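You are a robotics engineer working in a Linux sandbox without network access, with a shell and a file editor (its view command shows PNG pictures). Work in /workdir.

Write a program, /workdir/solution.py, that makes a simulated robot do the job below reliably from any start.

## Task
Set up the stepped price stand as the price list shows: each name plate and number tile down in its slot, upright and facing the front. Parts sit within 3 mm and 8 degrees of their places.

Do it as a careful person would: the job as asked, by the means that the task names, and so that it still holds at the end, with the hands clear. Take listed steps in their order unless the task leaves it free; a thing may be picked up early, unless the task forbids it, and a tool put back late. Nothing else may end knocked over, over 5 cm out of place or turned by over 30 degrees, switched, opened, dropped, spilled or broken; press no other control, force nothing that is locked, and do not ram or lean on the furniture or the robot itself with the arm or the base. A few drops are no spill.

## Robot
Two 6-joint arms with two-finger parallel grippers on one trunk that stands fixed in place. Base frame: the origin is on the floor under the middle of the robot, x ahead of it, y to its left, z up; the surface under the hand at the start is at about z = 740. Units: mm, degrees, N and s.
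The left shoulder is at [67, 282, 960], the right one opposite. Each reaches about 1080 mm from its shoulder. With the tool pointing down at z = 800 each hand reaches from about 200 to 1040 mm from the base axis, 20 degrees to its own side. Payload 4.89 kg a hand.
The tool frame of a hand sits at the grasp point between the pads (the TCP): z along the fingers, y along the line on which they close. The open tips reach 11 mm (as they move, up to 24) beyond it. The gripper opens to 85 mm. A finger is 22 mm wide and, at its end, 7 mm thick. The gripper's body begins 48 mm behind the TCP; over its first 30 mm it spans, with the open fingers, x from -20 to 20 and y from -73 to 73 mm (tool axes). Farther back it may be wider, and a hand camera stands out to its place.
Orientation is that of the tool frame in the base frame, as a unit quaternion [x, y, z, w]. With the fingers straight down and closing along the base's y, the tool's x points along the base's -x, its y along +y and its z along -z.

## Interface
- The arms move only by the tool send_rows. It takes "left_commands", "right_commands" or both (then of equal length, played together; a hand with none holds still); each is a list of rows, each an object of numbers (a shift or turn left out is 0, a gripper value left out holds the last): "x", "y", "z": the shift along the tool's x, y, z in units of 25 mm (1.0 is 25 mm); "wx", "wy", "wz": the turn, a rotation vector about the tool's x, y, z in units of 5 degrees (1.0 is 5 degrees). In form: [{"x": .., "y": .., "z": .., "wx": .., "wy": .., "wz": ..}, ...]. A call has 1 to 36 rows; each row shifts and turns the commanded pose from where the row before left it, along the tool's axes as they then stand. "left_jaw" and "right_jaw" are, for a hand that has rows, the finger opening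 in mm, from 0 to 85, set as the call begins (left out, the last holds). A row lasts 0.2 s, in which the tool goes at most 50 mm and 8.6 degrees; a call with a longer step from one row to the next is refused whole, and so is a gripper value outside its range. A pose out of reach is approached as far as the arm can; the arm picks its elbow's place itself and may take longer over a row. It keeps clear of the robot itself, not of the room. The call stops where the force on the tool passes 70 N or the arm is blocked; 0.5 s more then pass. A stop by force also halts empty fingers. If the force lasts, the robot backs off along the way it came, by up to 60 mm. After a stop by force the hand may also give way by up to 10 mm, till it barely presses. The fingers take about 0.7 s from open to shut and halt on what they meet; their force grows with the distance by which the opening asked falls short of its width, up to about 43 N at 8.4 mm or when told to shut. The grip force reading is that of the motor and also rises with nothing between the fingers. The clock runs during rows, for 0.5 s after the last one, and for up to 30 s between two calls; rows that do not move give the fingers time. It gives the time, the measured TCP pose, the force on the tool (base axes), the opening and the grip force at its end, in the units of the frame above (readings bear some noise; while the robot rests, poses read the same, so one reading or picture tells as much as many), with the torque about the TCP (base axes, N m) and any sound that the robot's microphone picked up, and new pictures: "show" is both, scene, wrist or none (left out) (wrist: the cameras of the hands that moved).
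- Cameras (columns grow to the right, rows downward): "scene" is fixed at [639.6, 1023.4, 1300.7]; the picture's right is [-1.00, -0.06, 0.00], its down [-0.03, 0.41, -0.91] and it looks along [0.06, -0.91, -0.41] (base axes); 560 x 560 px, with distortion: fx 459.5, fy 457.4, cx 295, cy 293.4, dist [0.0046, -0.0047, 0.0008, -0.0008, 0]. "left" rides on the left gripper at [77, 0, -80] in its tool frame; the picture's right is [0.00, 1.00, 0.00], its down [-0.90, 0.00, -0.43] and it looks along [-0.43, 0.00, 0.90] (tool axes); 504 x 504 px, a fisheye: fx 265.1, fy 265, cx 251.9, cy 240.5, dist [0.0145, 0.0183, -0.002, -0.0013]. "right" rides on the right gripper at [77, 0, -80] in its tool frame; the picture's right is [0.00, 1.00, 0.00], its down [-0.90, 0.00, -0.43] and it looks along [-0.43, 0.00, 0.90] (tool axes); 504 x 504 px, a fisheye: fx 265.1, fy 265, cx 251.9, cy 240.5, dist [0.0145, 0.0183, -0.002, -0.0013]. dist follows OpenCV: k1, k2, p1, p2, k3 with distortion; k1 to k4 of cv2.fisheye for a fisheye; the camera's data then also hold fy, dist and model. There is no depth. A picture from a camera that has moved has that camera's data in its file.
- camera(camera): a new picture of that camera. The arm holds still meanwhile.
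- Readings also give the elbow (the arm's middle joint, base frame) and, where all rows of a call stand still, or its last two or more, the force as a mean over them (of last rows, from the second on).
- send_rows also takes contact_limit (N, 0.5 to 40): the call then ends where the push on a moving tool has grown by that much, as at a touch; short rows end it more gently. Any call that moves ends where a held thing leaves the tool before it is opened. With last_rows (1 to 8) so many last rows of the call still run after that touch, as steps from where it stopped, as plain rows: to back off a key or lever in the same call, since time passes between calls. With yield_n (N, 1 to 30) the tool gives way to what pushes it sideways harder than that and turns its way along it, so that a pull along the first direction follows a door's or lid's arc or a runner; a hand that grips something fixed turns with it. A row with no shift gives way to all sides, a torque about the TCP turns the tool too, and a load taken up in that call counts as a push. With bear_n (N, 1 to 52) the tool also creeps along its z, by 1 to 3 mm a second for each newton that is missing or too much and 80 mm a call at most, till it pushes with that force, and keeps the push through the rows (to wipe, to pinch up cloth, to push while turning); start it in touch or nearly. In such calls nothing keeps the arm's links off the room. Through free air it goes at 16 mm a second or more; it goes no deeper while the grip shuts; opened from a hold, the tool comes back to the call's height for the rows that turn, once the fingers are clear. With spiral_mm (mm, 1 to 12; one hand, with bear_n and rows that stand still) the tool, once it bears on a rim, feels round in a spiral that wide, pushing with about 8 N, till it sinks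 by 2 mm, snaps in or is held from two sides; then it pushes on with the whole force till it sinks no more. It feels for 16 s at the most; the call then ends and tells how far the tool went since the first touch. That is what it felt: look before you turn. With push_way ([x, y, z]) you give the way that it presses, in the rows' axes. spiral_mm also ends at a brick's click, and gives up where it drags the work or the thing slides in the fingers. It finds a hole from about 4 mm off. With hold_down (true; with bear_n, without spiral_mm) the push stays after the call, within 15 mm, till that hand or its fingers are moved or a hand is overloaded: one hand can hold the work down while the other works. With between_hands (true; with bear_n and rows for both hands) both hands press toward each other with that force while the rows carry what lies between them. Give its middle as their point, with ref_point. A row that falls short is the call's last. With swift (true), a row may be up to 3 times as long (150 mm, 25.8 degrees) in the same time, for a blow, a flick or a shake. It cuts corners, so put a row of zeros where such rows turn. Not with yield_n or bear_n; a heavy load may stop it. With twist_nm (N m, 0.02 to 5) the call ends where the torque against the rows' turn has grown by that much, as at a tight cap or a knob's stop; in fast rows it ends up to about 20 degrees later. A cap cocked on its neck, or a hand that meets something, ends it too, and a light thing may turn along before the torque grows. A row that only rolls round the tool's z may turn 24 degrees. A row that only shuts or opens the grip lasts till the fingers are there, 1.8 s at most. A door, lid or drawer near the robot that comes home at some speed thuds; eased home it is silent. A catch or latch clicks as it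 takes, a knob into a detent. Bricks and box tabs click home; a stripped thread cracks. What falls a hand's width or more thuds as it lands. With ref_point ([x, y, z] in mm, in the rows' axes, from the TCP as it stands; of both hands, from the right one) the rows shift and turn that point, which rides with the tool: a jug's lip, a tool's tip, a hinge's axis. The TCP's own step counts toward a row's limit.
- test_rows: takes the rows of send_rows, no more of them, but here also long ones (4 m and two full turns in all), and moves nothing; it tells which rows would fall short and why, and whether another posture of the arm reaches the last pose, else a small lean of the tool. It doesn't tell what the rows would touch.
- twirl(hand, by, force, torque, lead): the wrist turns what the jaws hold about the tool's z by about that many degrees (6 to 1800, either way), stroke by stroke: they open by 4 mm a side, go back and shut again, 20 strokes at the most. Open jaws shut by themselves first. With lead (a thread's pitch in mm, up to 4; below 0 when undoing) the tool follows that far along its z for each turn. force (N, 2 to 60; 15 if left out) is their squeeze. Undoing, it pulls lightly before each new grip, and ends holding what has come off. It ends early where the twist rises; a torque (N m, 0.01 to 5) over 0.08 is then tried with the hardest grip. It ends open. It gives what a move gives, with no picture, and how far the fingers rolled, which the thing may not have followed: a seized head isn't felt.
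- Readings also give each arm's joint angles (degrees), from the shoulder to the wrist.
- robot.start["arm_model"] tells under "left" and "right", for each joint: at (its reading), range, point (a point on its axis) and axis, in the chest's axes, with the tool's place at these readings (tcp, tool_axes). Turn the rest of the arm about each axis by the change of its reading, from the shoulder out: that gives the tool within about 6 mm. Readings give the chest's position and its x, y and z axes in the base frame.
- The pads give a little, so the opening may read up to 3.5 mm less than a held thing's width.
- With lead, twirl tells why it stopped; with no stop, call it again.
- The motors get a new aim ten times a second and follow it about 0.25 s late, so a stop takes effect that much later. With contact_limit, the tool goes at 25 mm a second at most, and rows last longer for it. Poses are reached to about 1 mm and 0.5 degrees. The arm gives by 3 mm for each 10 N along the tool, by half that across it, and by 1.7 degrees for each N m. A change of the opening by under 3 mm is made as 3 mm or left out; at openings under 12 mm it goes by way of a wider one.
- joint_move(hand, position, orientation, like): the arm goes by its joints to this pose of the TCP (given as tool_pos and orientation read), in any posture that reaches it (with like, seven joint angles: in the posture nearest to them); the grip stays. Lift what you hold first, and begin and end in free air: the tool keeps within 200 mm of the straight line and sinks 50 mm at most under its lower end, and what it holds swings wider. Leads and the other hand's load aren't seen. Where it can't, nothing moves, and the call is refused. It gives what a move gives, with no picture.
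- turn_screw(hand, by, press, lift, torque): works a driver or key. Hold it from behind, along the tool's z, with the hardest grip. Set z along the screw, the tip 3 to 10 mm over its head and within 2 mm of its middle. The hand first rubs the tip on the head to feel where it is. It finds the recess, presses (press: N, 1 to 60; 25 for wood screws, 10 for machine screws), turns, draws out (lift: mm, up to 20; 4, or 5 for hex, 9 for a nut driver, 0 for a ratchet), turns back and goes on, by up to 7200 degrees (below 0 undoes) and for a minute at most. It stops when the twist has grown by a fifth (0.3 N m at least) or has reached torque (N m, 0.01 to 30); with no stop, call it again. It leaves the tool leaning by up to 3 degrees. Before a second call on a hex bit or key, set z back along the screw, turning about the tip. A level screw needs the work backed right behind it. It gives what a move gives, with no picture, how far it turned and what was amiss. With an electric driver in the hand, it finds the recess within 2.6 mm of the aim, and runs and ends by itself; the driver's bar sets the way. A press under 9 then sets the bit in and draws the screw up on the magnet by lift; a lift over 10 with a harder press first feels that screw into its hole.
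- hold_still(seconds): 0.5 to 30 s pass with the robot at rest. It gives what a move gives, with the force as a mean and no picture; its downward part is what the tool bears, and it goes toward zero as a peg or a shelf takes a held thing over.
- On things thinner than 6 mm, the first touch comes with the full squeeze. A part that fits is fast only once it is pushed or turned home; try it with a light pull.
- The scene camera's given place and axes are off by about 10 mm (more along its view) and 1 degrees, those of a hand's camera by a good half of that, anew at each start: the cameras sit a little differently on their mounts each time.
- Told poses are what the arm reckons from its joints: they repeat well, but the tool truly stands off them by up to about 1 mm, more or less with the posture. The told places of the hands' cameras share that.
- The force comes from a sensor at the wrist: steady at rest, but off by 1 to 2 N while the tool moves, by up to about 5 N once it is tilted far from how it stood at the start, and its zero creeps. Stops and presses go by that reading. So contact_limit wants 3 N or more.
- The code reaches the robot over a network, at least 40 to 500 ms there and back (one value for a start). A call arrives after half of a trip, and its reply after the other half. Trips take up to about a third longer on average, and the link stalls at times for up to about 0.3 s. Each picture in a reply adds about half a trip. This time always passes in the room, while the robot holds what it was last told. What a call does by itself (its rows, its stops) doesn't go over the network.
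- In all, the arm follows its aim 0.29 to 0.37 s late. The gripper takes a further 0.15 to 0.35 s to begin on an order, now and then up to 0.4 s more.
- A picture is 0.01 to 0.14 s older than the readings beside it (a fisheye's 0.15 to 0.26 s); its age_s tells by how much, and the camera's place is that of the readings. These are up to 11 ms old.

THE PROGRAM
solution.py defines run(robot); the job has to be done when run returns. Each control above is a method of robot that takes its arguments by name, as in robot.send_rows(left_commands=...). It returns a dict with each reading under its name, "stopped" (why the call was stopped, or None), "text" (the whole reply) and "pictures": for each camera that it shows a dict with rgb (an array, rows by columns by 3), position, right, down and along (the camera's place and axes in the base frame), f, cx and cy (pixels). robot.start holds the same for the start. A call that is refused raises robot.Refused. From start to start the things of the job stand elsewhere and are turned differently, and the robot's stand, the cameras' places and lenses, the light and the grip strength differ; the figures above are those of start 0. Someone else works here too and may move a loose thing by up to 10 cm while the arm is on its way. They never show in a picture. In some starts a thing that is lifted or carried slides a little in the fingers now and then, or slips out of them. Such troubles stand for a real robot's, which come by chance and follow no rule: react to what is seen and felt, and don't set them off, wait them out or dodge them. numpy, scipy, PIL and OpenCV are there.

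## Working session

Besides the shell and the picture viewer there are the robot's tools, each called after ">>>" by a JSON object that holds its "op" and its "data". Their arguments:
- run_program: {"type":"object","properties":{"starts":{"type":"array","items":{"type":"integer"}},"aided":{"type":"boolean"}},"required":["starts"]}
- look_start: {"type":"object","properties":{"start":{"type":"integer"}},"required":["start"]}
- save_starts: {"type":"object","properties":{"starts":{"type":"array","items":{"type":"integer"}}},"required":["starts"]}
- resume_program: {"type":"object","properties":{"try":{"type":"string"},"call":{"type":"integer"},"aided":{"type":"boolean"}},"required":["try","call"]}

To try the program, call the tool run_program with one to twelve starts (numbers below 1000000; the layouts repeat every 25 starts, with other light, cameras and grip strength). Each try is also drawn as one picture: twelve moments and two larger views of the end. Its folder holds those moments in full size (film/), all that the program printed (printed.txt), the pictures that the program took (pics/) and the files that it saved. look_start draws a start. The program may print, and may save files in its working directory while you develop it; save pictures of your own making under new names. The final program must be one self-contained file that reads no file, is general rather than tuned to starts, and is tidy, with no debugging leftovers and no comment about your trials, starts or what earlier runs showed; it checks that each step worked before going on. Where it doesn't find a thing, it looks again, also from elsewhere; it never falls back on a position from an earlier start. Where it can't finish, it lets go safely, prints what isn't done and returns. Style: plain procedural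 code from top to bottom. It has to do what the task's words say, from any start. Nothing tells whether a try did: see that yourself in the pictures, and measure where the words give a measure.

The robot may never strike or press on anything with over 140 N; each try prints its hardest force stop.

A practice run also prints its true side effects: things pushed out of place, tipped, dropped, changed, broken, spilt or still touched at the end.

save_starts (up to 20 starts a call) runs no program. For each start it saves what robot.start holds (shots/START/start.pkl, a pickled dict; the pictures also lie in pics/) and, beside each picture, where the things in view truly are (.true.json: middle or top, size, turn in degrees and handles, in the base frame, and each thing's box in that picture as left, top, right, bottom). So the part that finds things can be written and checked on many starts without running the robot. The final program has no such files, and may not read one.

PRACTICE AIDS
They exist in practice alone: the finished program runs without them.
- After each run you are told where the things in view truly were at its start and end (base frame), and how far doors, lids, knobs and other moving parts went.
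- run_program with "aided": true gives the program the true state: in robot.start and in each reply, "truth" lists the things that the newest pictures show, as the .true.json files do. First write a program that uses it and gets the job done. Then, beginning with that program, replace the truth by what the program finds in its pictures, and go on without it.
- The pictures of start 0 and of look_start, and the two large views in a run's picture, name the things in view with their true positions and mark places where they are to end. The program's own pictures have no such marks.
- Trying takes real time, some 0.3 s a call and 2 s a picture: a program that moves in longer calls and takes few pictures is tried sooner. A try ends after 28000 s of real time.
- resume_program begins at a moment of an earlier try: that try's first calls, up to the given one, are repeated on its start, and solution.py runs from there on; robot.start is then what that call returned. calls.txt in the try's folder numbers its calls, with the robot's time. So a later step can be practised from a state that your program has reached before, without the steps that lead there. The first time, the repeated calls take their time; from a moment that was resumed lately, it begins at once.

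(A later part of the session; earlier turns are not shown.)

View /workdir/tmp/a.png

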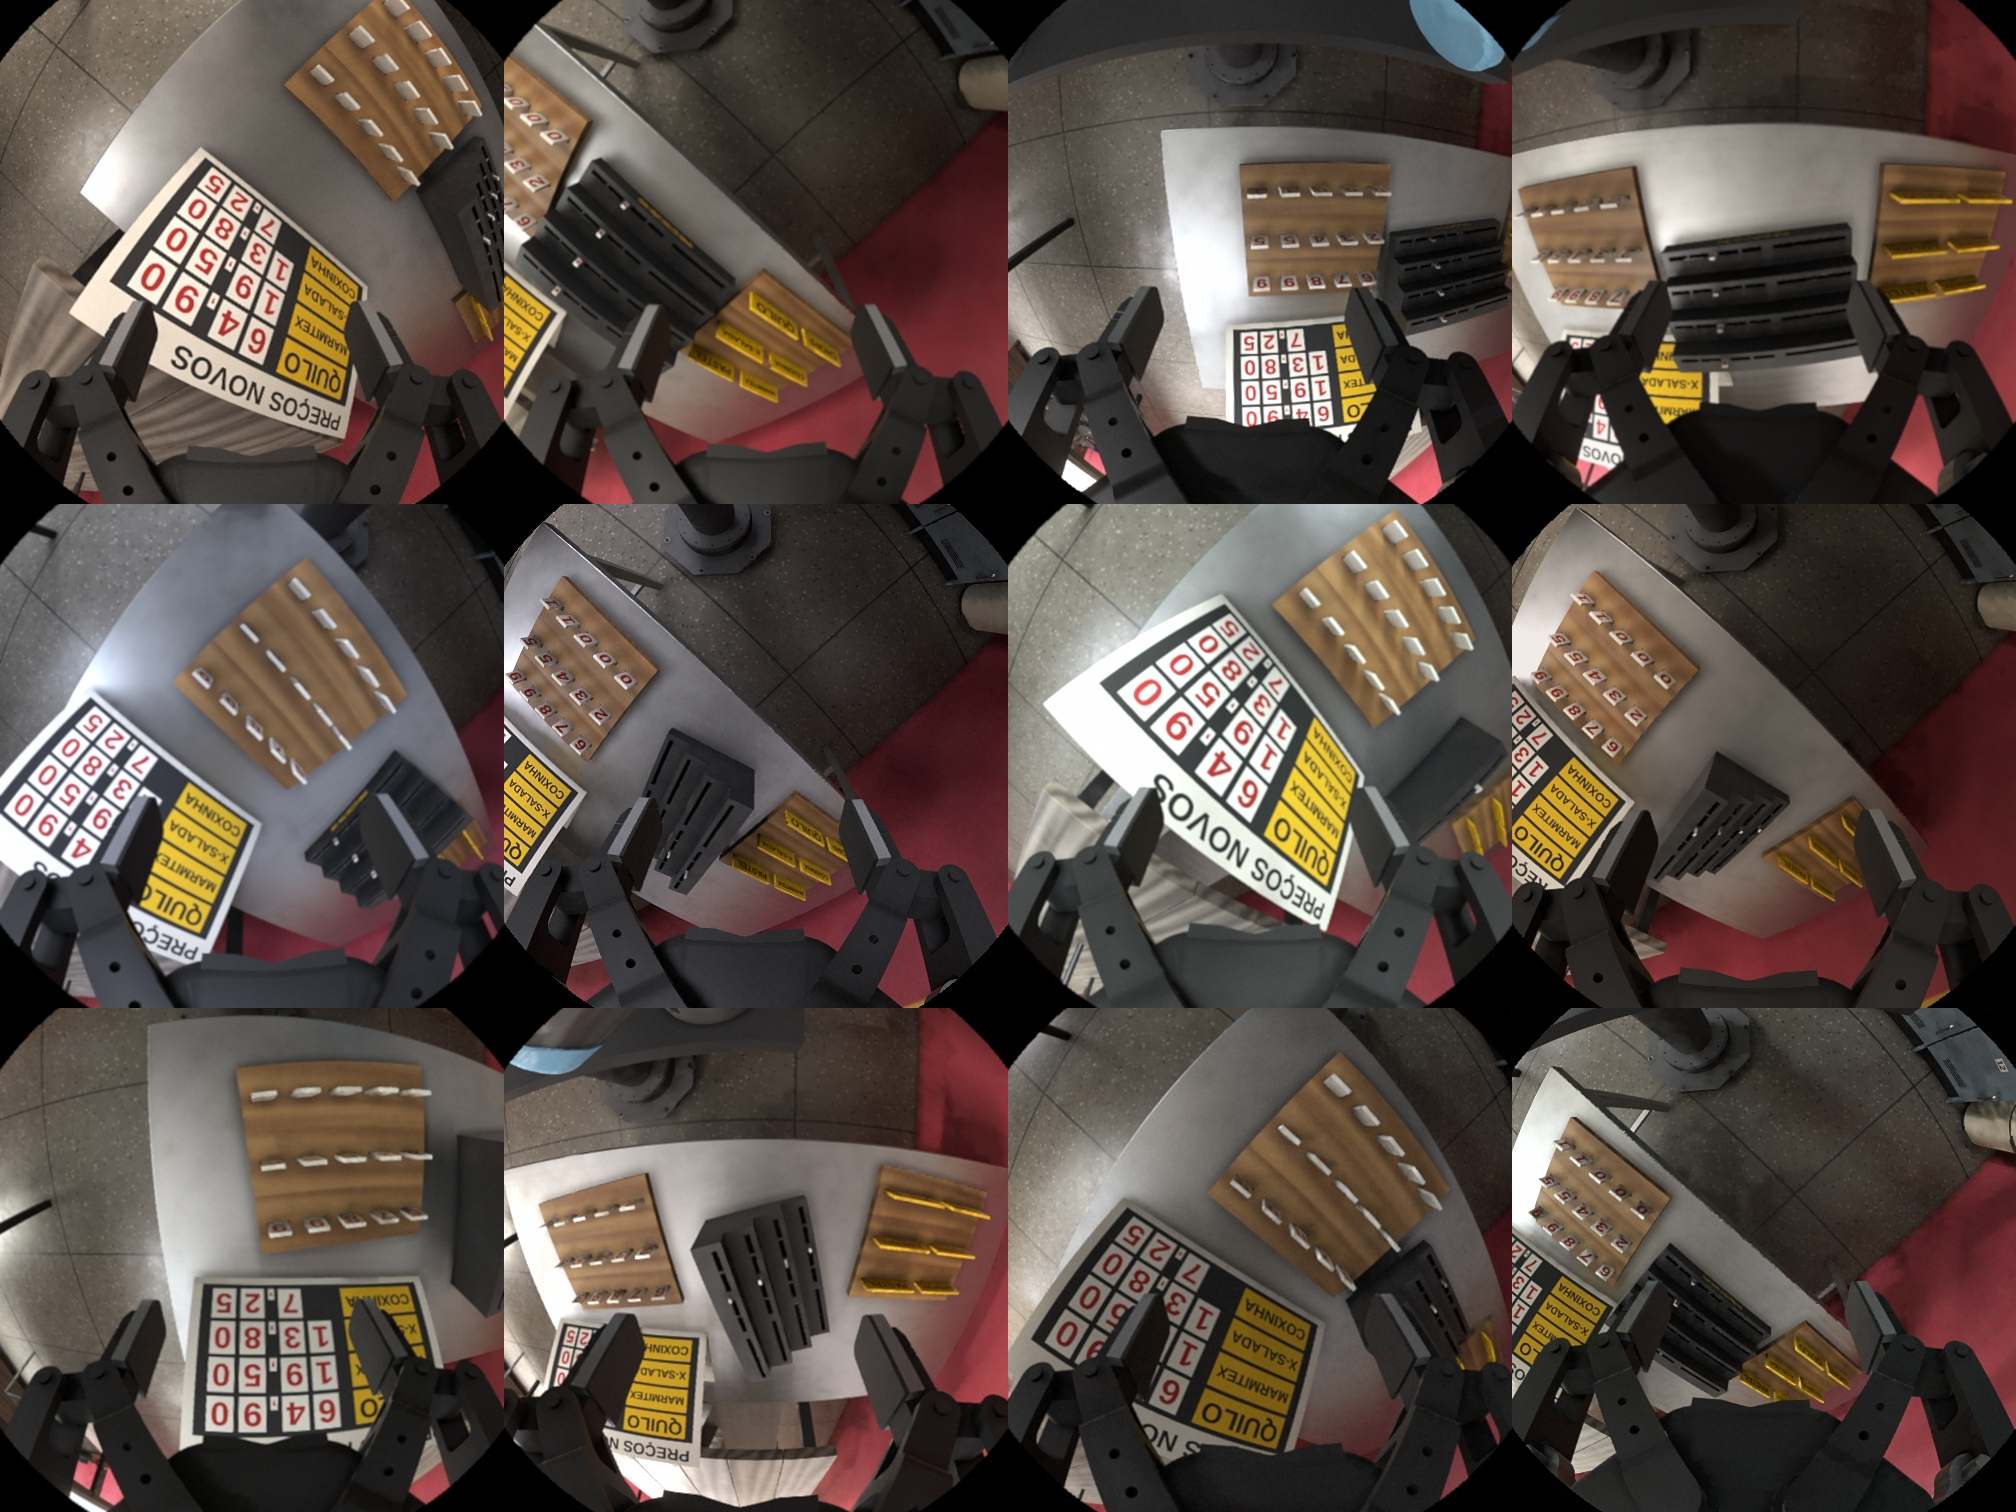

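```bash
cd /workdir; ls . runs runs/* tmp
```

```text
.:
pics
runs
shots
start0
tmp

runs:
003_start7

runs/003_start7:
pics

tmp:
a.png
sc0.png
sc1.png
sc2.png
t1.py
```

View /workdir/runs/003_start7/pics/000_scene.png

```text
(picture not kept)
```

```bash
cd /workdir; cat > tmp/reach.py <<'E'
import json,pickle,numpy as np
def stretch(p,z,side=1):
    W=p-242.1*z-np.array([60,420*side,960.])
    r=np.hypot(W[0],W[1]); a=np.arctan2(W[1],W[0])+side*np.arcsin(134/r)
    u=np.array([np.cos(a),np.sin(a),0]);n=np.array([-np.sin(a),np.cos(a),0])
    a5=np.cross(z,n);a5/=np.linalg.norm(a5)
    w1=W-100*a5
    return np.hypot(w1@u,w1[2])
for i in range(25):
    T=json.load(open(f'shots/{i}/pics/000_scene.true.json'))['things']
    t=[t for t in T if t['name'].startswith('takeaway')][0]
    a=np.radians(t['yaw']);X=np.array([np.cos(a),np.sin(a),0]);Z=np.array([0,0,1.])
    out=[]
    for th in (0,20,30,40,50,60,70):
        z=-np.cos(np.radians(th))*Z-np.sin(np.radians(th))*X
        tip=np.array(t['centre'])+X*36+Z*(26-14)
        out.append(round(817-stretch(tip-24*z,z)))
    print(i,t['centre'],t['yaw'],out)
E
python3 tmp/reach.py
```

```text
0 [1065.0, 324.0, 772.0] -133.0 [-67, -15, 4, 18, 24, 20, 2]
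1 [574.0, 903.0, 772.0] -87.0 [241, 295, 315, 328, 331, 322, 298]
2 [1113.0, 244.0, 772.0] -138.0 [-124, -72, -51, -37, -30, -34, -51]
3 [1086.0, 288.0, 772.0] -124.0 [-97, -61, -48, -38, -35, -38, -54]
4 [514.0, 943.0, 772.0] -94.0 [259, 330, 356, 374, 380, 372, 350]
5 [1110.0, 380.0, 772.0] -134.0 [-106, -49, -27, -11, -4, -8, -24]
6 [529.0, 940.0, 772.0] -90.0 [249, 314, 338, 354, 359, 350, 327]
7 [1075.0, 262.0, 772.0] -130.0 [-88, -45, -29, -18, -13, -17, -34]
8 [1091.0, 265.0, 772.0] -135.0 [-100, -50, -31, -18, -12, -16, -33]
9 [1104.0, 324.0, 772.0] -138.0 [-103, -45, -23, -7, 1, -3, -19]
10 [1115.0, 258.0, 772.0] -131.0 [-127, -83, -66, -54, -49, -53, -70]
11 [1127.0, 346.0, 772.0] -141.0 [-122, -59, -35, -17, -8, -11, -26]
12 [1122.0, 325.0, 772.0] -131.0 [-124, -75, -56, -43, -37, -41, -58]
13 [1129.0, 361.0, 772.0] -141.0 [-123, -59, -34, -16, -7, -10, -24]
14 [1076.0, 324.0, 772.0] -135.0 [-76, -22, -2, 13, 19, 15, -2]
15 [1111.0, 237.0, 772.0] -134.0 [-126, -79, -61, -48, -43, -47, -64]
16 [1095.0, 289.0, 772.0] -136.0 [-100, -47, -26, -12, -6, -9, -27]
17 [510.0, 959.0, 772.0] -92.0 [249, 319, 345, 362, 368, 361, 339]
18 [587.0, 881.0, 772.0] -96.0 [249, 313, 336, 352, 356, 348, 325]
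19 [510.0, 942.0, 772.0] -90.0 [261, 327, 352, 368, 373, 364, 341]
20 [1122.0, 352.0, 772.0] -138.0 [-118, -58, -35, -18, -10, -13, -29]
21 [525.0, 948.0, 772.0] -86.0 [244, 305, 327, 342, 346, 337, 314]
22 [1090.0, 239.0, 772.0] -140.0 [-102, -47, -26, -11, -4, -8, -25]
23 [503.0, 925.0, 772.0] -91.0 [279, 346, 371, 387, 391, 382, 359]
24 [549.0, 938.0, 772.0] -96.0 [239, 309, 336, 353, 360, 352, 331]
```

```bash
mkdir -p /workdir/dev; cd /workdir; cat > dev/base.py <<'E'
import pickle, time
import numpy as np, cv2
from scipy.spatial.transform import Rotation as Rot
UP=np.array([0,0,1.])
LOG=[]
class S: pass
def pose(r,h):
    return np.array(r[h+'_tool_pos'],float),Rot.from_quat(r[h+'_orientation']).as_matrix()
def Rz(a): return Rot.from_euler('z',a,degrees=True).as_matrix()
def down(xyaw,tilt=0,roll=0):
    # tool x (camera side) points to xyaw; tilt>0 swings the tip away from the camera side
    R=Rz(xyaw)@np.diag([1.,-1,-1])
    return R@Rot.from_euler('y',-tilt,degrees=True).as_matrix()@Rot.from_euler('x',roll,degrees=True).as_matrix()
def rows(p0,R0,p1,R1,step=40,turn=7):
    w=Rot.from_matrix(R0.T@R1).as_rotvec()
    n=max(1,int(np.ceil(max(np.linalg.norm(p1-p0)/step,np.degrees(np.linalg.norm(w))/turn))))
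    out=[]
    for i in range(n):
        R=R0@Rot.from_rotvec(w*i/n).as_matrix()
        d=R.T@(p1-p0)/n/25; a=np.degrees(w)/n/5
        out.append(dict(zip(('x','y','z','wx','wy','wz'),map(float,[*d,*a]))))
    return out
def go(h,p,R=None,step=40,turn=7,jaw=None,quiet=False,**kw):
    p0,R0=pose(S.r,h)
    if R is None: R=R0
    p=np.array(p,float)
    rs=rows(p0,R0,p,R,step,turn)
    if jaw is not None: kw[h+'_jaw']=jaw
    t=time.time()
    for i in range(0,len(rs),36):
        S.r=S.robot.send_rows(**{h+'_commands':rs[i:i+36]},**kw)
        if S.r['stopped']: break
    p1,R1=pose(S.r,h)
    if not quiet: print('go',h,np.round(p,1),'err',np.round(p1-p,1),np.round(np.degrees(Rot.from_matrix(R1@R.T).as_rotvec()),2),'F',S.r[h+'_force'],'M',S.r[h+'_moment'],'w',S.r[h+'_gripper_width'],S.r['stopped'],'t',S.r['time'],'real %.1f'%(time.time()-t),S.r[h+'_joint angles'])
    return S.r
def snap(h,tag=''):
    t=time.time()
    r=S.robot.camera(camera=h)
    LOG.append((tag,h,r,{k:v for k,v in S.r.items() if k!='pictures'}))
    print('snap',len(LOG)-1,tag,'real %.1f'%(time.time()-t))
    return r
def save():
    pickle.dump(LOG,open('log.pkl','wb'))
def thing(r,n): return [t for t in r['truth'] if t['name'].startswith(n)]
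def run(robot):
    S.robot=robot;S.r=robot.start
    try: main(robot)
    finally: save()
E
cat > dev/e1.py <<'E'
def main(robot):
    import os; print(os.getcwd(), os.path.exists('/workdir/dev'))
    print(len(robot.start['truth']),robot.start['truth'][:2])
    st=thing(robot.start,'stepped')[0]; c=np.array(st['centre']);c[2]=740;Y=st['yaw'];A=Rz(Y)
    go('right',[450,-600,1150],down(150))
    h='left'
    go(h,c+A@[0,-60,320],down(Y-90)); r=snap(h,'stand'); print(r.keys(),r['text']); print(S.r['text'])
    for loc,yaw,tilt in [((0,-60,200),-90,0),((70,-60,160),-90,0),((-70,-60,160),-90,0),((70,-30,170),-90,-25),((-70,-70,150),-90,-15),((60,-67,130),0,0),((60,-22,150),0,0),((60,22,170),0,0),((-60,-22,160),0,0),((60,-67,100),0,-20),((0,-130,120),-90,30),((60,-22,200),-130,0),((60,-22,160),-180,0),((-30,-22,160),-180,0)]:
        go(h,c+A@loc,down(Y+yaw,tilt),jaw=85 if loc[2]>120 else 30); snap(h,'stand')
    k=thing(robot.start,'kilo')[0];c2=np.array(k['centre']);c2[2]=740;Y2=k['yaw'];B=Rz(Y2)
    go(h,c+A@[0,-60,280],down(Y-90))
    for loc,yaw,tilt in [((-66,40,250),-90,0),((-66,20,150),-90,15),((-66,-20,130),-90,25),((0,90,130),0,0)]:
        go(h,c2+B@loc,down(Y2+yaw,tilt)); snap(h,'plates')
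    go(h,c2+B@[-66,-70,100],down(Y2-90),jaw=0)
    go(h,c2+B@[-66,-70,33]);snap(h,'push')
    go(h,c2+B@[-66,-35,33],step=2,contact_limit=25);print(S.r['text']);snap(h,'push')
    go(h,c2+B@[-66,-70,40]);go(h,c2+B@[-66,-70,250]);snap('scene')
E
cat dev/base.py dev/e1.py > solution.py
```

```text
(no output)
```

>>> {"op": "run_program", "data": {"starts": [0], "aided": true}}

```text
start 0: the program ran to its end; ended at 62 s after 48 calls; force stops 0; side effects: none; picture: runs/004_start0/film.png
truly, at the start (base frame, mm): stepped price stand middle [739.0, 109.0, 809.0], turned -136.0 degrees; kilo name plate middle [842.0, 347.0, 772.0], turned -133.0 degrees; number six tile middle [657.0, -108.0, 772.0], turned -131.0 degrees; number four tile middle [520.0, -128.0, 772.0], turned -131.0 degrees; number nine tile middle [553.0, -227.0, 772.0], turned -131.0 degrees; number zero tile middle [522.0, 11.0, 772.0], turned -131.0 degrees; takeaway name plate middle [1065.0, 324.0, 772.0], turned -133.0 degrees; number one tile middle [417.0, -109.0, 772.0], turned -131.0 degrees; number nine tile middle [518.0, -267.0, 772.0], turned -131.0 degrees; number five tile middle [485.0, -168.0, 772.0], turned -131.0 degrees; number zero tile middle [487.0, -29.0, 772.0], turned -131.0 degrees; burger name plate middle [908.0, 286.0, 772.0], turned -133.0 degrees; number one tile middle [382.0, -148.0, 772.0], turned -131.0 degrees; number three tile middle [555.0, -88.0, 772.0], turned -131.0 degrees; number eight tile middle [587.0, -188.0, 772.0], turned -131.0 degrees; number zero tile middle [452.0, -69.0, 772.0], turned -131.0 degrees
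truly, at the end (base frame, mm): stepped price stand middle [739.0, 109.0, 809.0], turned -136.0 degrees; kilo name plate middle [856.0, 336.0, 772.0], turned -133.0 degrees; number six tile middle [657.0, -108.0, 772.0], turned -131.0 degrees; number four tile middle [520.0, -128.0, 772.0], turned -131.0 degrees; number nine tile middle [553.0, -227.0, 772.0], turned -131.0 degrees; number zero tile middle [522.0, 11.0, 772.0], turned -131.0 degrees; takeaway name plate middle [1078.0, 312.0, 772.0], turned -133.0 degrees; number one tile middle [417.0, -109.0, 772.0], turned -131.0 degrees; number nine tile middle [518.0, -267.0, 772.0], turned -131.0 degrees; number five tile middle [485.0, -168.0, 772.0], turned -131.0 degrees; number zero tile middle [487.0, -29.0, 772.0], turned -131.0 degrees; burger name plate middle [921.0, 274.0, 772.0], turned -133.0 degrees; number one tile middle [382.0, -148.0, 772.0], turned -131.0 degrees; number three tile middle [555.0, -88.0, 772.0], turned -131.0 degrees; number eight tile middle [587.0, -188.0, 772.0], turned -131.0 degrees; number zero tile middle [452.0, -69.0, 772.0], turned -131.0 degrees
0.7, 0.3, 0.6] M [-0.05, -0.11, 0.0] w 85.2 None t 40.9 real 1.5 [-5.5, 57.7, 0.0, 25.6, 82.8, 90.1, -48.6]
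snap 15 plates real 0.7
go left [901.6 381.6 890. ] err [ 0.8 -0.5 -0.5] [-0.07 -0.03  0.27] F [-1.1, 0.5, 0.3] M [-0.06, -0.14, 0.03] w 85.2 None t 43.3 real 1.4 [-10.0, 48.4, 0.0, 61.7, 119.4, 78.0, -51.7]
snap 16 plates real 0.7
go left [872.4 408.9 870. ] err [-0.5  0.1 -0.6] [ 0.14  0.1  -0.25] F [-1.4, 0.3, 0.1] M [0.01, -0.16, 0.08] w 85.2 None t 45.5 real 1.1 [-15.0, 43.8, 0.0, 77.0, 134.6, 69.1, -55.6]
snap 17 plates real 0.8
go left [907.8 285.6 870. ] err [ 0.2 -0.1  0.6] [-0.48 -0.33  0.18] F [-0.9, 0.9, -0.1] M [-0.11, -0.13, 0.0] w 85.2 None t 49.3 real 1.8 [-0.1, 58.2, 0.0, 42.3, 100.8, 89.6, 47.1]
snap 18 plates real 0.6
go left [835.8 443.  840. ] err [ 0.7 -0.2  1.2] [ 0.13  0.32 -0.18] F [-0.7, 0.2, 0.5] M [-0.01, -0.11, 0.0] w 0.0 None t 52.9 real 2.1 [-11.5, 47.1, 0.0, 67.9, 114.8, 90.2, -54.7]
go left [835.8 443.  773. ] err [ 0.8 -0.   0. ] [ 0.13 -0.3   0.11] F [-0.7, 0.5, 0.4] M [-0.08, -0.1, 0.01] w 0.0 None t 54.0 real 1.0 [-11.6, 51.7, 0.0, 70.4, 122.0, 90.2, -54.6]
snap 19 push real 0.6
go left [861.4 419.1 773. ] err [-2.   3.4  0.2] [0.13 0.32 0.  ] F [-6.2, 6.6, 1.9] M [-0.08, 0.02, 0.0] w 0.0 None t 58.6 real 4.9 [-9.7, 54.7, 0.0, 64.3, 118.7, 90.5, -52.6]
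time: 58.6
left_tool_pos: [859.4, 422.5, 773.2]
left_orientation: [0.367, 0.93, 0.002, -0.004]
left_force: [-6.2, 6.6, 1.9]
left_moment: [-0.08, 0.02, 0.0]
left_gripper_width: 0.0
left_grasp_force: 32.9
left_joint angles: [-9.7, 54.7, 0.0, 64.3, 118.7, 90.5, -52.6]
left_elbow: [403.1, 471.1, 1205.9]
right_tool_pos: [449.7, -599.9, 1150.8]
right_orientation: [0.257, 0.966, 0.001, 0.0]
right_force: [0.1, 0.1, -0.1]
right_moment: [-0.03, 0.02, 0.01]
right_gripper_width: 85.2
right_grasp_force: 0.1
right_joint angles: [-43.0, -11.3, 0.0, 99.0, 87.6, 89.9, -13.2]
right_elbow: [4.0, -357.9, 1377.0]
left joints allow a turn about the tool's z of: [120.0, -220.0]
chest position: [-0.1, 0.1, 959.9]
chest axes: [[1.0, 0.0, 0.0002], [0.0, 1.0, -0.0001], [-0.0002, 0.0001, 1.0]]
snap 20 push real 1.2
go left [835.8 443.  780. ] err [ 1.  -2.6 -0.2] [-0.23 -0.28 -0.  ] F [-0.3, 0.9, -0.4] M [-0.09, -0.06, 0.0] w 0.0 None t 59.9 real 1.1 [-11.4, 51.2, 0.0, 70.3, 121.6, 90.1, -54.5]
go left [835.8 443.  990. ] err [ 0.7 -0.4 -0.1] [ 0.   -0.    0.11] F [-1.1, 1.1, -0.1] M [-0.14, -0.16, -0.01] w 0.0 None t 61.9 real 1.4 [-11.5, 40.6, 0.0, 56.8, 97.4, 90.2, -54.6]
snap 21  real 0.7
```

```bash
cd /workdir; ls runs/004_start0 runs/004_start0/*/ | head -60; head -c 7500 runs/004_start0/printed.txt | cut -c1-260; cat > tmp/sheet.py <<'E'
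import pickle,sys,cv2,numpy as np
L=pickle.load(open(sys.argv[1]+'/log.pkl','rb'))
idx=eval(sys.argv[2]); n=int(sys.argv[3]) if len(sys.argv)>3 else 3
ims=[]
for i in idx:
    im=cv2.resize(list(L[i][2]['pictures'].values())[0]['rgb'],(504,504)).copy()
    cv2.putText(im,f'{i} {L[i][0]}',(5,20),0,.6,(0,255,0),1); ims.append(im)
while len(ims)%n: ims.append(ims[0]*0)
cv2.imwrite('/workdir/tmp/a.png',np.vstack([np.hstack(ims[r:r+n]) for r in range(0,len(ims),n)])[:,:,::-1])
E
python3 tmp/sheet.py runs/004_start0 "[0,2,3,4,6,8,10,11,17]"
```

```text
runs/004_start0:
calls.txt
film
film.png
log.pkl
pics
printed.txt
solution.py

runs/004_start0/film/:
00_0s.png
01_5s.png
02_10s.png
03_17s.png
04_24s.png
05_31s.png
06_39s.png
07_46s.png
08_53s.png
09_59s.png
10_62s.png
11_62s.png

runs/004_start0/pics/:
000_left.json
000_left.png
000_right.json
000_right.png
000_scene.json
000_scene.png
003_left.json
003_left.png
006_left.json
006_left.png
008_left.json
008_left.png
010_left.json
010_left.png
013_left.json
013_left.png
015_left.json
015_left.png
018_left.json
018_left.png
020_left.json
020_left.png
022_left.json
022_left.png
024_left.json
024_left.png
027_left.json
027_left.png
029_left.json
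029_left.png
032_left.json
032_left.png
034_left.json
034_left.png
036_left.json
036_left.png
/workdir/runs/004_start0 True
16 [{'name': 'stepped price stand', 'centre': [739.0, 109.0, 809.0], 'size': [304.0, 180.0, 138.0], 'yaw': -136.0, 'tilt': 0, 'foot_top_z': [740.0, 878.0]}, {'name': 'kilo name plate', 'centre': [842.0, 347.0, 772.0], 'size': [112.0, 6.0, 52.0], 'yaw': -133.0,
go right [ 450. -600. 1150.] err [-0.3 -0.2  0.4] [ 0.19 -0.17  0.2 ] F [-0.3, 0.3, 0.0] M [-0.05, -0.04, 0.0] w 85.2 None t 2.7 real 1.6 [-43.1, -11.4, 0.0, 99.0, 87.6, 89.8, -13.3]
go left [ 697.3  152.2 1060. ] err [-0.   0.2  0. ] [0.26 0.02 0.1 ] F [-0.6, 0.6, 0.0] M [-0.1, -0.06, -0.02] w 85.2 None t 4.9 real 1.3 [11.6, 26.4, 0.0, 69.3, 95.5, 90.2, -34.3]
snap 0 stand real 0.9
dict_keys(['stopped', 'text', 'taken', 'truth', 'pictures']) taken
time: 4.9
left_tool_pos: [697.3, 152.4, 1060.0]
left_orientation: [0.39, 0.921, 0.002, -0.001]
left_force: [-0.6, 0.6, 0.0]
left_moment: [-0.1, -0.06, -0.02]
left_gripper_width: 85.2
left_grasp_force: 0.0
left_joint angles: [11.6, 26.4, 0.0, 69.3, 95.5, 90.2, -34.3]
left_elbow: [243.1, 375.1, 1341.0]
right_tool_pos: [450.0, -600.2, 1150.4]
right_orientation: [0.257, 0.966, 0.001, 0.0]
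right_force: [0.7, -0.3, 0.0]
right_moment: [0.03, 0.1, 0.0]
right_gripper_width: 85.2
right_grasp_force: 0.1
right_joint angles: [-43.0, -11.3, 0.0, 99.0, 87.6, 89.9, -13.2]
right_elbow: [4.0, -357.9, 1377.0]
left joints allow a turn about the tool's z of: [140.0, -210.0]
chest position: [0.1, -0.1, 959.9]
chest axes: [[1.0, -0.0001, -0.0001], [0.0001, 1.0, 0.0001], [0.0001, -0.0001, 1.0]]
go left [697.3 152.2 940. ] err [ 0.4  0.1 -0.5] [-0.27  0.24  0.2 ] F [-0.8, 0.1, 0.5] M [-0.02, -0.12, -0.01] w 85.2 None t 6.7 real 1.0 [11.5, 30.4, 0.0, 81.3, 111.5, 89.7, -34.3]
snap 1 stand real 0.6
go left [647.  103.5 900. ] err [-0.9 -0.3  0.3] [-0.13 -0.32 -0.31] F [-0.8, 0.8, -0.6] M [-0.11, -0.1, 0.0] w 85.2 None t 8.3 real 0.8 [16.8, 29.3, 0.0, 89.5, 119.1, 90.0, -29.5]
snap 2 stand real 0.7
go left [747.7 200.8 900. ] err [0.3 1.  0.2] [0.09 0.21 0.1 ] F [-1.2, -0.2, -0.5] M [0.06, -0.19, -0.01] w 85.2 None t 10.0 real 0.9 [6.9, 36.4, 0.0, 77.6, 113.8, 90.0, -39.0]
snap 3 stand real 0.7
go left [667.8  82.  910. ] err [-0.3 -0.8 -0.2] [ 0.14 -0.1   0.03] F [0.1, 1.1, 0.3] M [-0.16, 0.0, 0.0] w 85.2 None t 11.9 real 1.1 [21.6, 46.4, 0.0, 56.1, 79.6, 100.2, -22.3]
snap 4 stand real 0.7
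go left [740.7 208.  890. ] err [0.1 0.2 0.1] [-0.38  0.26  0.12] F [-0.3, 0.3, 0.2] M [-0.04, -0.05, -0.03] w 85.2 None t 13.7 real 0.8 [9.4, 42.8, 0.0, 66.1, 96.5, 98.5, -35.6]
snap 5 stand real 0.6
go left [649.3 115.5 870. ] err [ 0.6  0.2 -1.8] [ 0.32 -0.49  0.05] F [-0.2, 0.4, 0.4] M [-0.05, -0.02, 0.0] w 85.2 None t 17.3 real 1.9 [15.8, 31.2, 0.0, 91.9, 123.5, 90.5, 59.9]
snap 6 stand real 0.9
go left [680.6  83.1 890. ] err [-0.4 -0.4  0.3] [ 0.36  0.02 -0.06] F [-0.7, 0.5, -0.2] M [-0.06, -0.08, -0.01] w 85.2 None t 18.7 real 0.7 [17.7, 35.0, 0.0, 81.6, 116.4, 90.3, 61.6]
snap 7 stand real 0.7
go left [711.1  51.5 910. ] err [-0.3  0.7  0.7] [-0.19  0.17 -0.1 ] F [-0.2, 0.7, 0.4] M [-0.11, -0.04, -0.02] w 85.2 None t 20.0 real 0.7 [19.1, 39.2, 0.0, 71.3, 110.4, 89.8, 63.0]
snap 8 stand real 0.7
go left [766.9 166.5 900. ] err [ 0.5 -0.2 -0.7] [-0.4   0.08 -0.1 ] F [-0.9, -0.6, -0.1] M [0.1, -0.13, 0.0] w 85.2 None t 21.8 real 1.0 [9.3, 40.2, 0.0, 71.2, 111.4, 89.6, 53.2]
snap 9 stand real 0.7
go left [649.3 115.5 840. ] err [-0.4  0.3  0. ] [ 0.15 -0.06  0.  ] F [-0.1, 0.8, -0.3] M [-0.07, 0.01, -0.01] w 29.6 None t 24.2 real 1.4 [9.8, 36.6, 0.0, 86.2, 110.7, 74.2, 52.1]
snap 10 stand real 0.9
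go left [648.7 202.5 860. ] err [ 0.1 -0.  -0.3] [ 0.03 -0.23  0.09] F [-1.3, 0.3, -0.1] M [0.01, -0.14, 0.1] w 29.6 None t 28.2 real 2.1 [-0.4, 24.6, 0.0, 118.8, 165.3, 68.9, -42.2]
snap 11 stand real 0.7
go left [680.6  83.1 940. ] err [ 0.7 -0.7 -0.1] [ 0.4   0.26 -0.11] F [-1.1, 0.6, 0.3] M [-0.07, -0.16, 0.0] w 85.2 None t 30.7 real 1.3 [17.7, 32.5, 0.0, 77.9, 110.0, 90.3, -68.4]
snap 12 stand real 0.9
go left [680.6  83.1 900. ] err [ 0.   0.3 -0.5] [-0.34 -0.38  0.05] F [-1.0, 0.3, 0.7] M [-0.06, -0.15, 0.0] w 85.2 None t 33.5 real 1.4 [17.4, 34.1, 0.0, 81.7, 116.2, 89.8, -118.5]
snap 13 stand real 0.8
go left [745.3 145.7 900. ] err [-0.7 -0.4  0.2] [0.08 0.4  0.05] F [-1.1, 0.5, 0.0] M [-0.06, -0.16, -0.01] w 85.2 None t 35.0 real 0.7 [11.4, 38.6, 0.0, 73.8, 112.0, 90.0, -124.5]
snap 14 stand real 0.7
go left [ 697.3  152.2 1020. ] err [-0.3  0.  -0.8] [-0.13 -0.32 -0.16] F [-1.3, 0.0, -0.5] M [0.01, -0.19, 0.01] w 85.2 None t 38.6 real 2.2 [11.6, 26.9, 0.0, 74.6, 101.8, 90.0, -34.6]
go left [916.3 368.  990. ] err [-0.9  0.6 -0.4] [ 0.06  0.47 -0.07] F [-0.7, 0.3, 0.6] M [-0.05, -0.11, 0.0] w 85.2 None t 40.9 real 1.5 [-5.5, 57.7, 0.0, 25.6, 82.8, 90.1, -48.6]
snap 15 plates real 0.7
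go left [901.6 381.6 890. ] err [ 0.8 -0.5 -0.5] [-0.07 -0.03  0.27] F [-1.1, 0.5, 0.3] M [-0.06, -0.14, 0.03] w 85.2 None t 43.3 real 1.4 [-10.0, 48.4, 0.0, 61.7, 119.4, 78.0, -51.7]
snap 16 plates real 0.7
go left [872.4 408.9 870. ] err [-0.5  0.1 -0.6] [ 0.14  0.1  -0.25] F [-1.4, 0.3, 0.1] M [0.01, -0.16, 0.08] w 85.2 None t 45.5 real 1.1 [-15.0, 43.8, 0.0, 77.0, 134.6, 69.1, -55.6]
snap 17 plates real 0.8
go left [907.8 285.6 870. ] err [ 0.2 -0.1  0.6] [-0.48 -0.33  0.18] F [-0.9, 0.9, -0.1] M [-0.11, -0.13, 0.0] w 85.2 None t 49.3 real 1.8 [-0.1, 58.2, 0.0, 42.3, 100.8, 89.6, 47.1]
snap 18 plates real 0.6
go left [835.8 443.  840. ] err [ 0.7 -0.2  1.2] [ 0.13  0.32 -0.18] F [-0.7, 0.2, 0.5] M [-0.01, -0.11, 0.0] w 0.0 None t 52.9 real 2.1 [-11.5, 47.1, 0.0, 67.9, 114.8, 90.2, -54.7]
go left [835.8 443.  773. ] err [ 0.8 -0.   0. ] [ 0.13 -0.3   0.11] F [-0.7, 0.5, 0.4] M [-0.08, -0.1, 0.01] w 0.0 None t 54.0 real 1.0 [-11.6, 51.7, 0.0, 70.4, 122.0, 90.2, -54.6]
snap 19 push real 0.6
go left [861.4 419.1 773. ] err [-2.   3.4  0.2] [0.13 0.32 0.  ] F [-6.2, 6.6, 1.9] M [-0.08, 0.02, 0.0] w 0.0 None t 58.6 real 4.9 [-9.7, 54.7, 0.0, 64.3, 118.7, 90.5, -52.6]
time: 58.6
left_tool_pos: [859.4, 422.5, 773.2]
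left_orientation: [0.367, 0.93, 0.002, -0.004]
left_force: [-6.2, 6.6, 1.9]
left_moment: [-0.08, 0.02, 0.0]
left_gripper_width: 0.0
left_grasp_force: 32.9
left_joint angles: [-9.7, 54.7, 0.0, 64.3, 118.7, 90.5, -52.6]
left_elbow: [403.1, 471.1, 1205.9]
right_tool_pos: [449.7, -599.9, 1150.8]
right_orientation: [0.257, 0.966, 0.001, 0.0]
right_force: [0.1, 0.1, -0.1]
right_moment: [-0.03, 0.02, 0.01]
right_gripper_width: 85.2
right_grasp_force: 0.1
right_joint angles: [-43.0, -11.3, 0.0, 99.0, 87.6, 89.9, -13.2]
right_elbow: [4.0, -357.9, 1377.0]
left joints allow a turn about the tool's z of: [120.0, -220.0]
chest position: [-0.1, 0.1, 959.9]
chest axes: [[1.0, 0.0, 0.0002], [0.0, 1.0, -0.0001], [-0.0002, 0.0001, 1.0]]
snap 20 push real 1.2
go left [835.8 443.  780. ] err [ 1.  -2.6 -0.2] [-0.23 -0.28 -0.  ] F [-0.3, 0.9, -0.4] M [-0.09, -0.06, 0.0] w 0.0 None t 59.9 real 1.1 [-11.4, 51.2, 0.0, 70.3, 121.6, 90.1, -54.5]
go left [835.8 443.  990. ] err [ 0.7 -0.4 -0.1] [ 0.   -0.    0.11] F [-1.1, 1.1, -0.1] M [-0.14, -0.16, -0.01] w 0.0 None t 61.9 real 1.4 [-11.5, 40.6, 0.0, 56.8, 97.4, 90.2, -54.6]
snap 21  real 0.7
```

View /workdir/tmp/a.png

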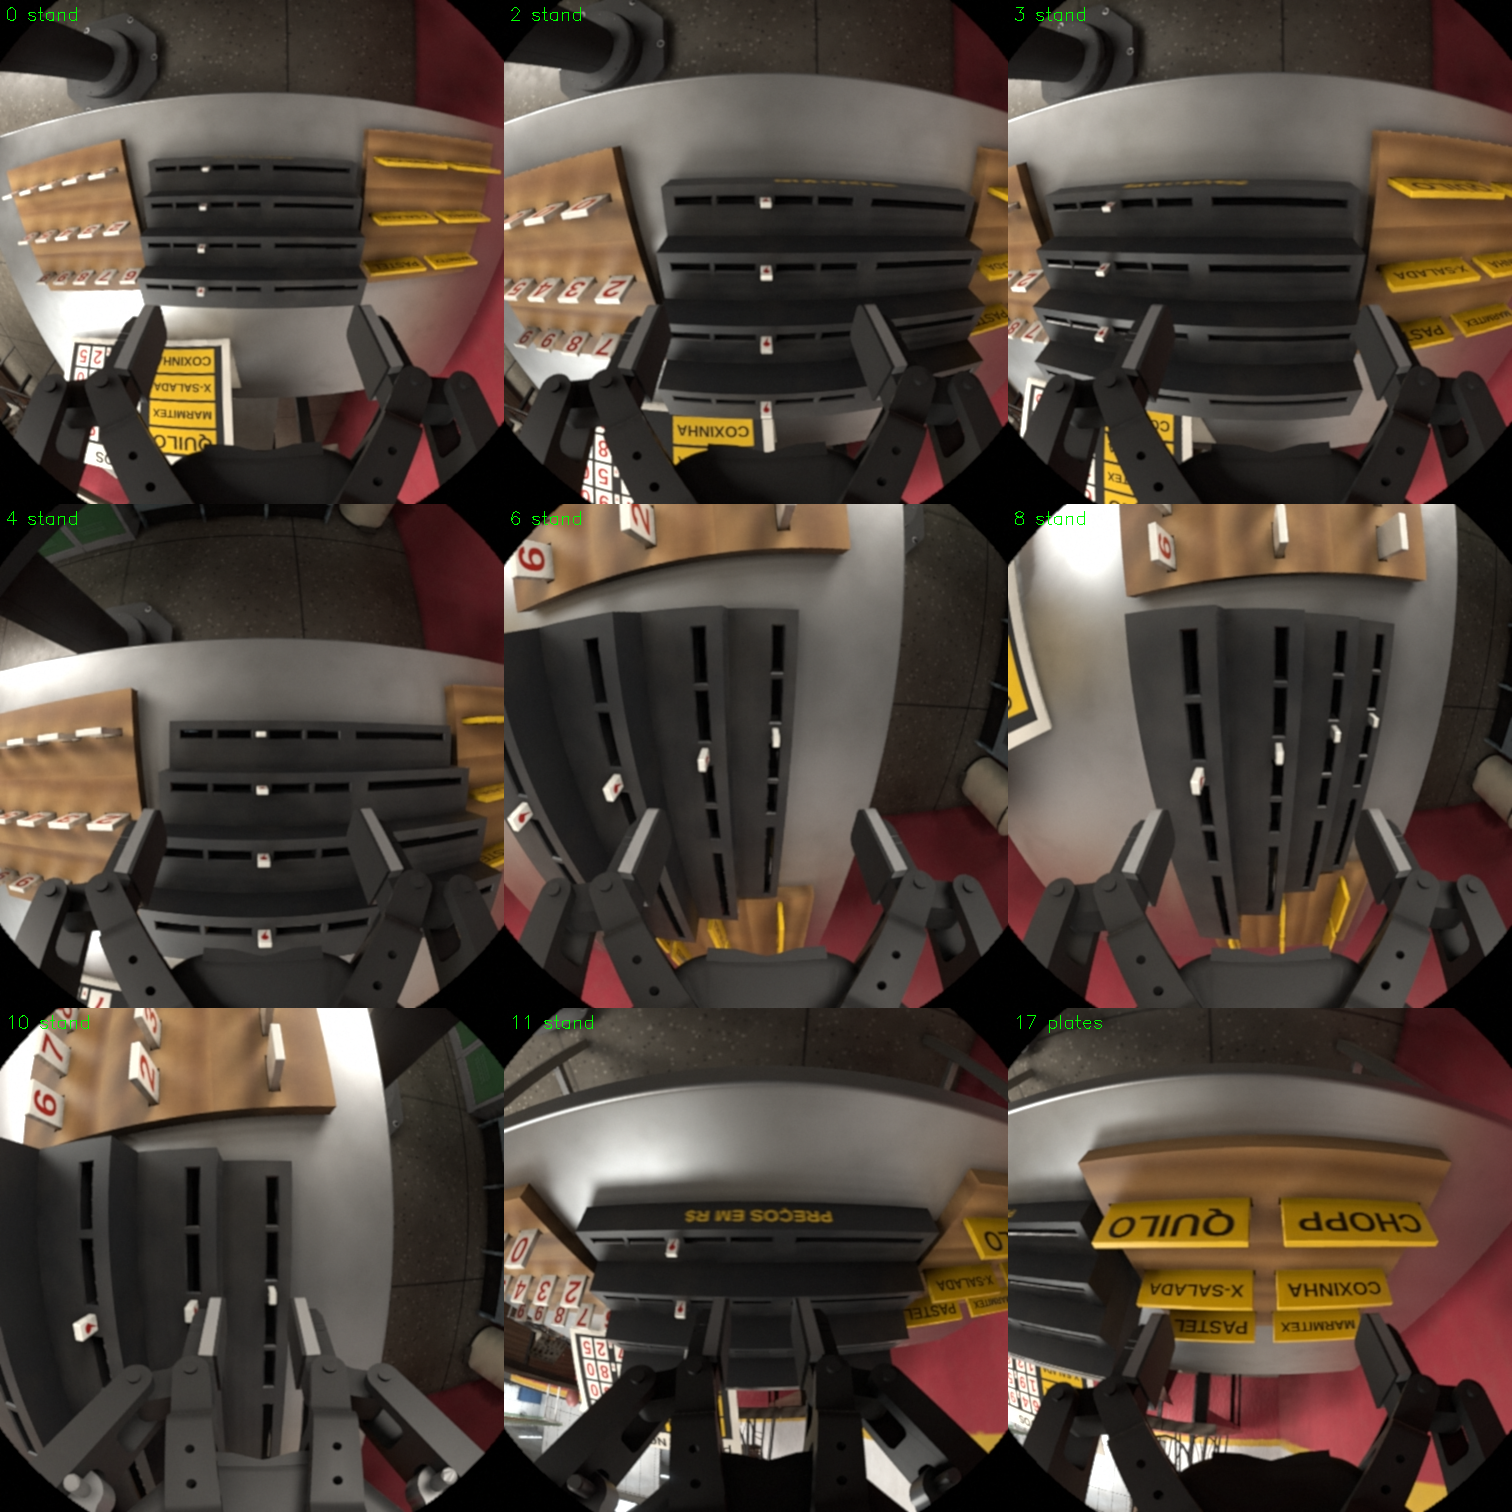

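```bash
cd /workdir; cat > tmp/cam.py <<'E'
import numpy as np,cv2,pickle
from scipy.spatial.transform import Rotation as Rot
def Rz(a): return Rot.from_euler('z',a,degrees=True).as_matrix()
def camof(p,he=np.zeros(6)):
    R=np.array([p['right'],p['down'],p['along']]).T
    R=Rot.from_matrix(R).as_matrix()
    return np.array(p['position'])+R@he[:3],R@Rot.from_rotvec(np.radians(he[3:6])).as_matrix()
def proj(p,P,he=np.zeros(6),intr=(0,0,0,0)):
    c,R=camof(p,he); q=(P-c)@R
    r=np.hypot(q[...,0],q[...,1])+1e-9; t=np.arctan2(r,q[...,2]); k=p['dist'];t2=t*t
    d=t*(1+t2*(k[0]+intr[3]+t2*(k[1]+t2*(k[2]+t2*k[3]))))/r
    return np.stack([(p['f']+intr[0])*d*q[...,0]+p['cx']+intr[1],(p['fy']+intr[0])*d*q[...,1]+p['cy']+intr[2]],-1)
def ray(p,uv,he=np.zeros(6)):
    c,R=camof(p,he)
    K=np.array([[p['f'],0,p['cx']],[0,p['fy'],p['cy']],[0,0,1]])
    x=cv2.fisheye.undistortPoints(np.array(uv,float).reshape(1,1,2),K,np.array(p['dist'],float)).ravel()
    d=R@np.array([*x,1]);return c,d/np.linalg.norm(d)
def tri(rays):
    A=sum(np.eye(3)-np.outer(d,d) for c,d in rays);b=sum((np.eye(3)-np.outer(d,d))@c for c,d in rays)
    return np.linalg.solve(A,b)
def load(d):
    L=pickle.load(open(d+'/log.pkl','rb'))
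    return L,[list(l[2]['pictures'].values())[0] for l in L]
def samp(img,uv): return cv2.remap(img,uv[...,0].astype('f4'),uv[...,1].astype('f4'),cv2.INTER_CUBIC)
E
cat > tmp/t2.py <<'E'
from cam import *
L,P=load('runs/004_start0')
c=np.array([739,109,740.]);A=Rz(-136)
out=[]
for i in (2,4,8,13):
    xs,ys=np.meshgrid(np.arange(-160,160,.4),np.arange(100,-100,-.4))
    z=34+30*np.clip((ys+90)//45,0,3)
    W=np.stack([xs,ys,z],-1)@A.T+c
    im=np.clip(samp(P[i]['rgb'],proj(P[i],W))*2.,0,255).astype('u1')
    for x in range(-160,160,20): cv2.line(im,(int((x+160)/.4),0),(int((x+160)/.4),10),(0,255,0));cv2.putText(im,str(x),(int((x+160)/.4),20),0,.35,(0,255,0))
    for y in range(-100,100,20): cv2.line(im,(0,int((100-y)/.4)),(10,int((100-y)/.4)),(0,255,0));cv2.putText(im,str(y),(10,int((100-y)/.4)),0,.35,(0,255,0))
    out.append(im)
cv2.imwrite('tmp/a.png',np.vstack([np.hstack(out[:2]),np.hstack(out[2:])])[:,:,::-1])
E
python3 tmp/t2.py
```

```text
(no output)
```

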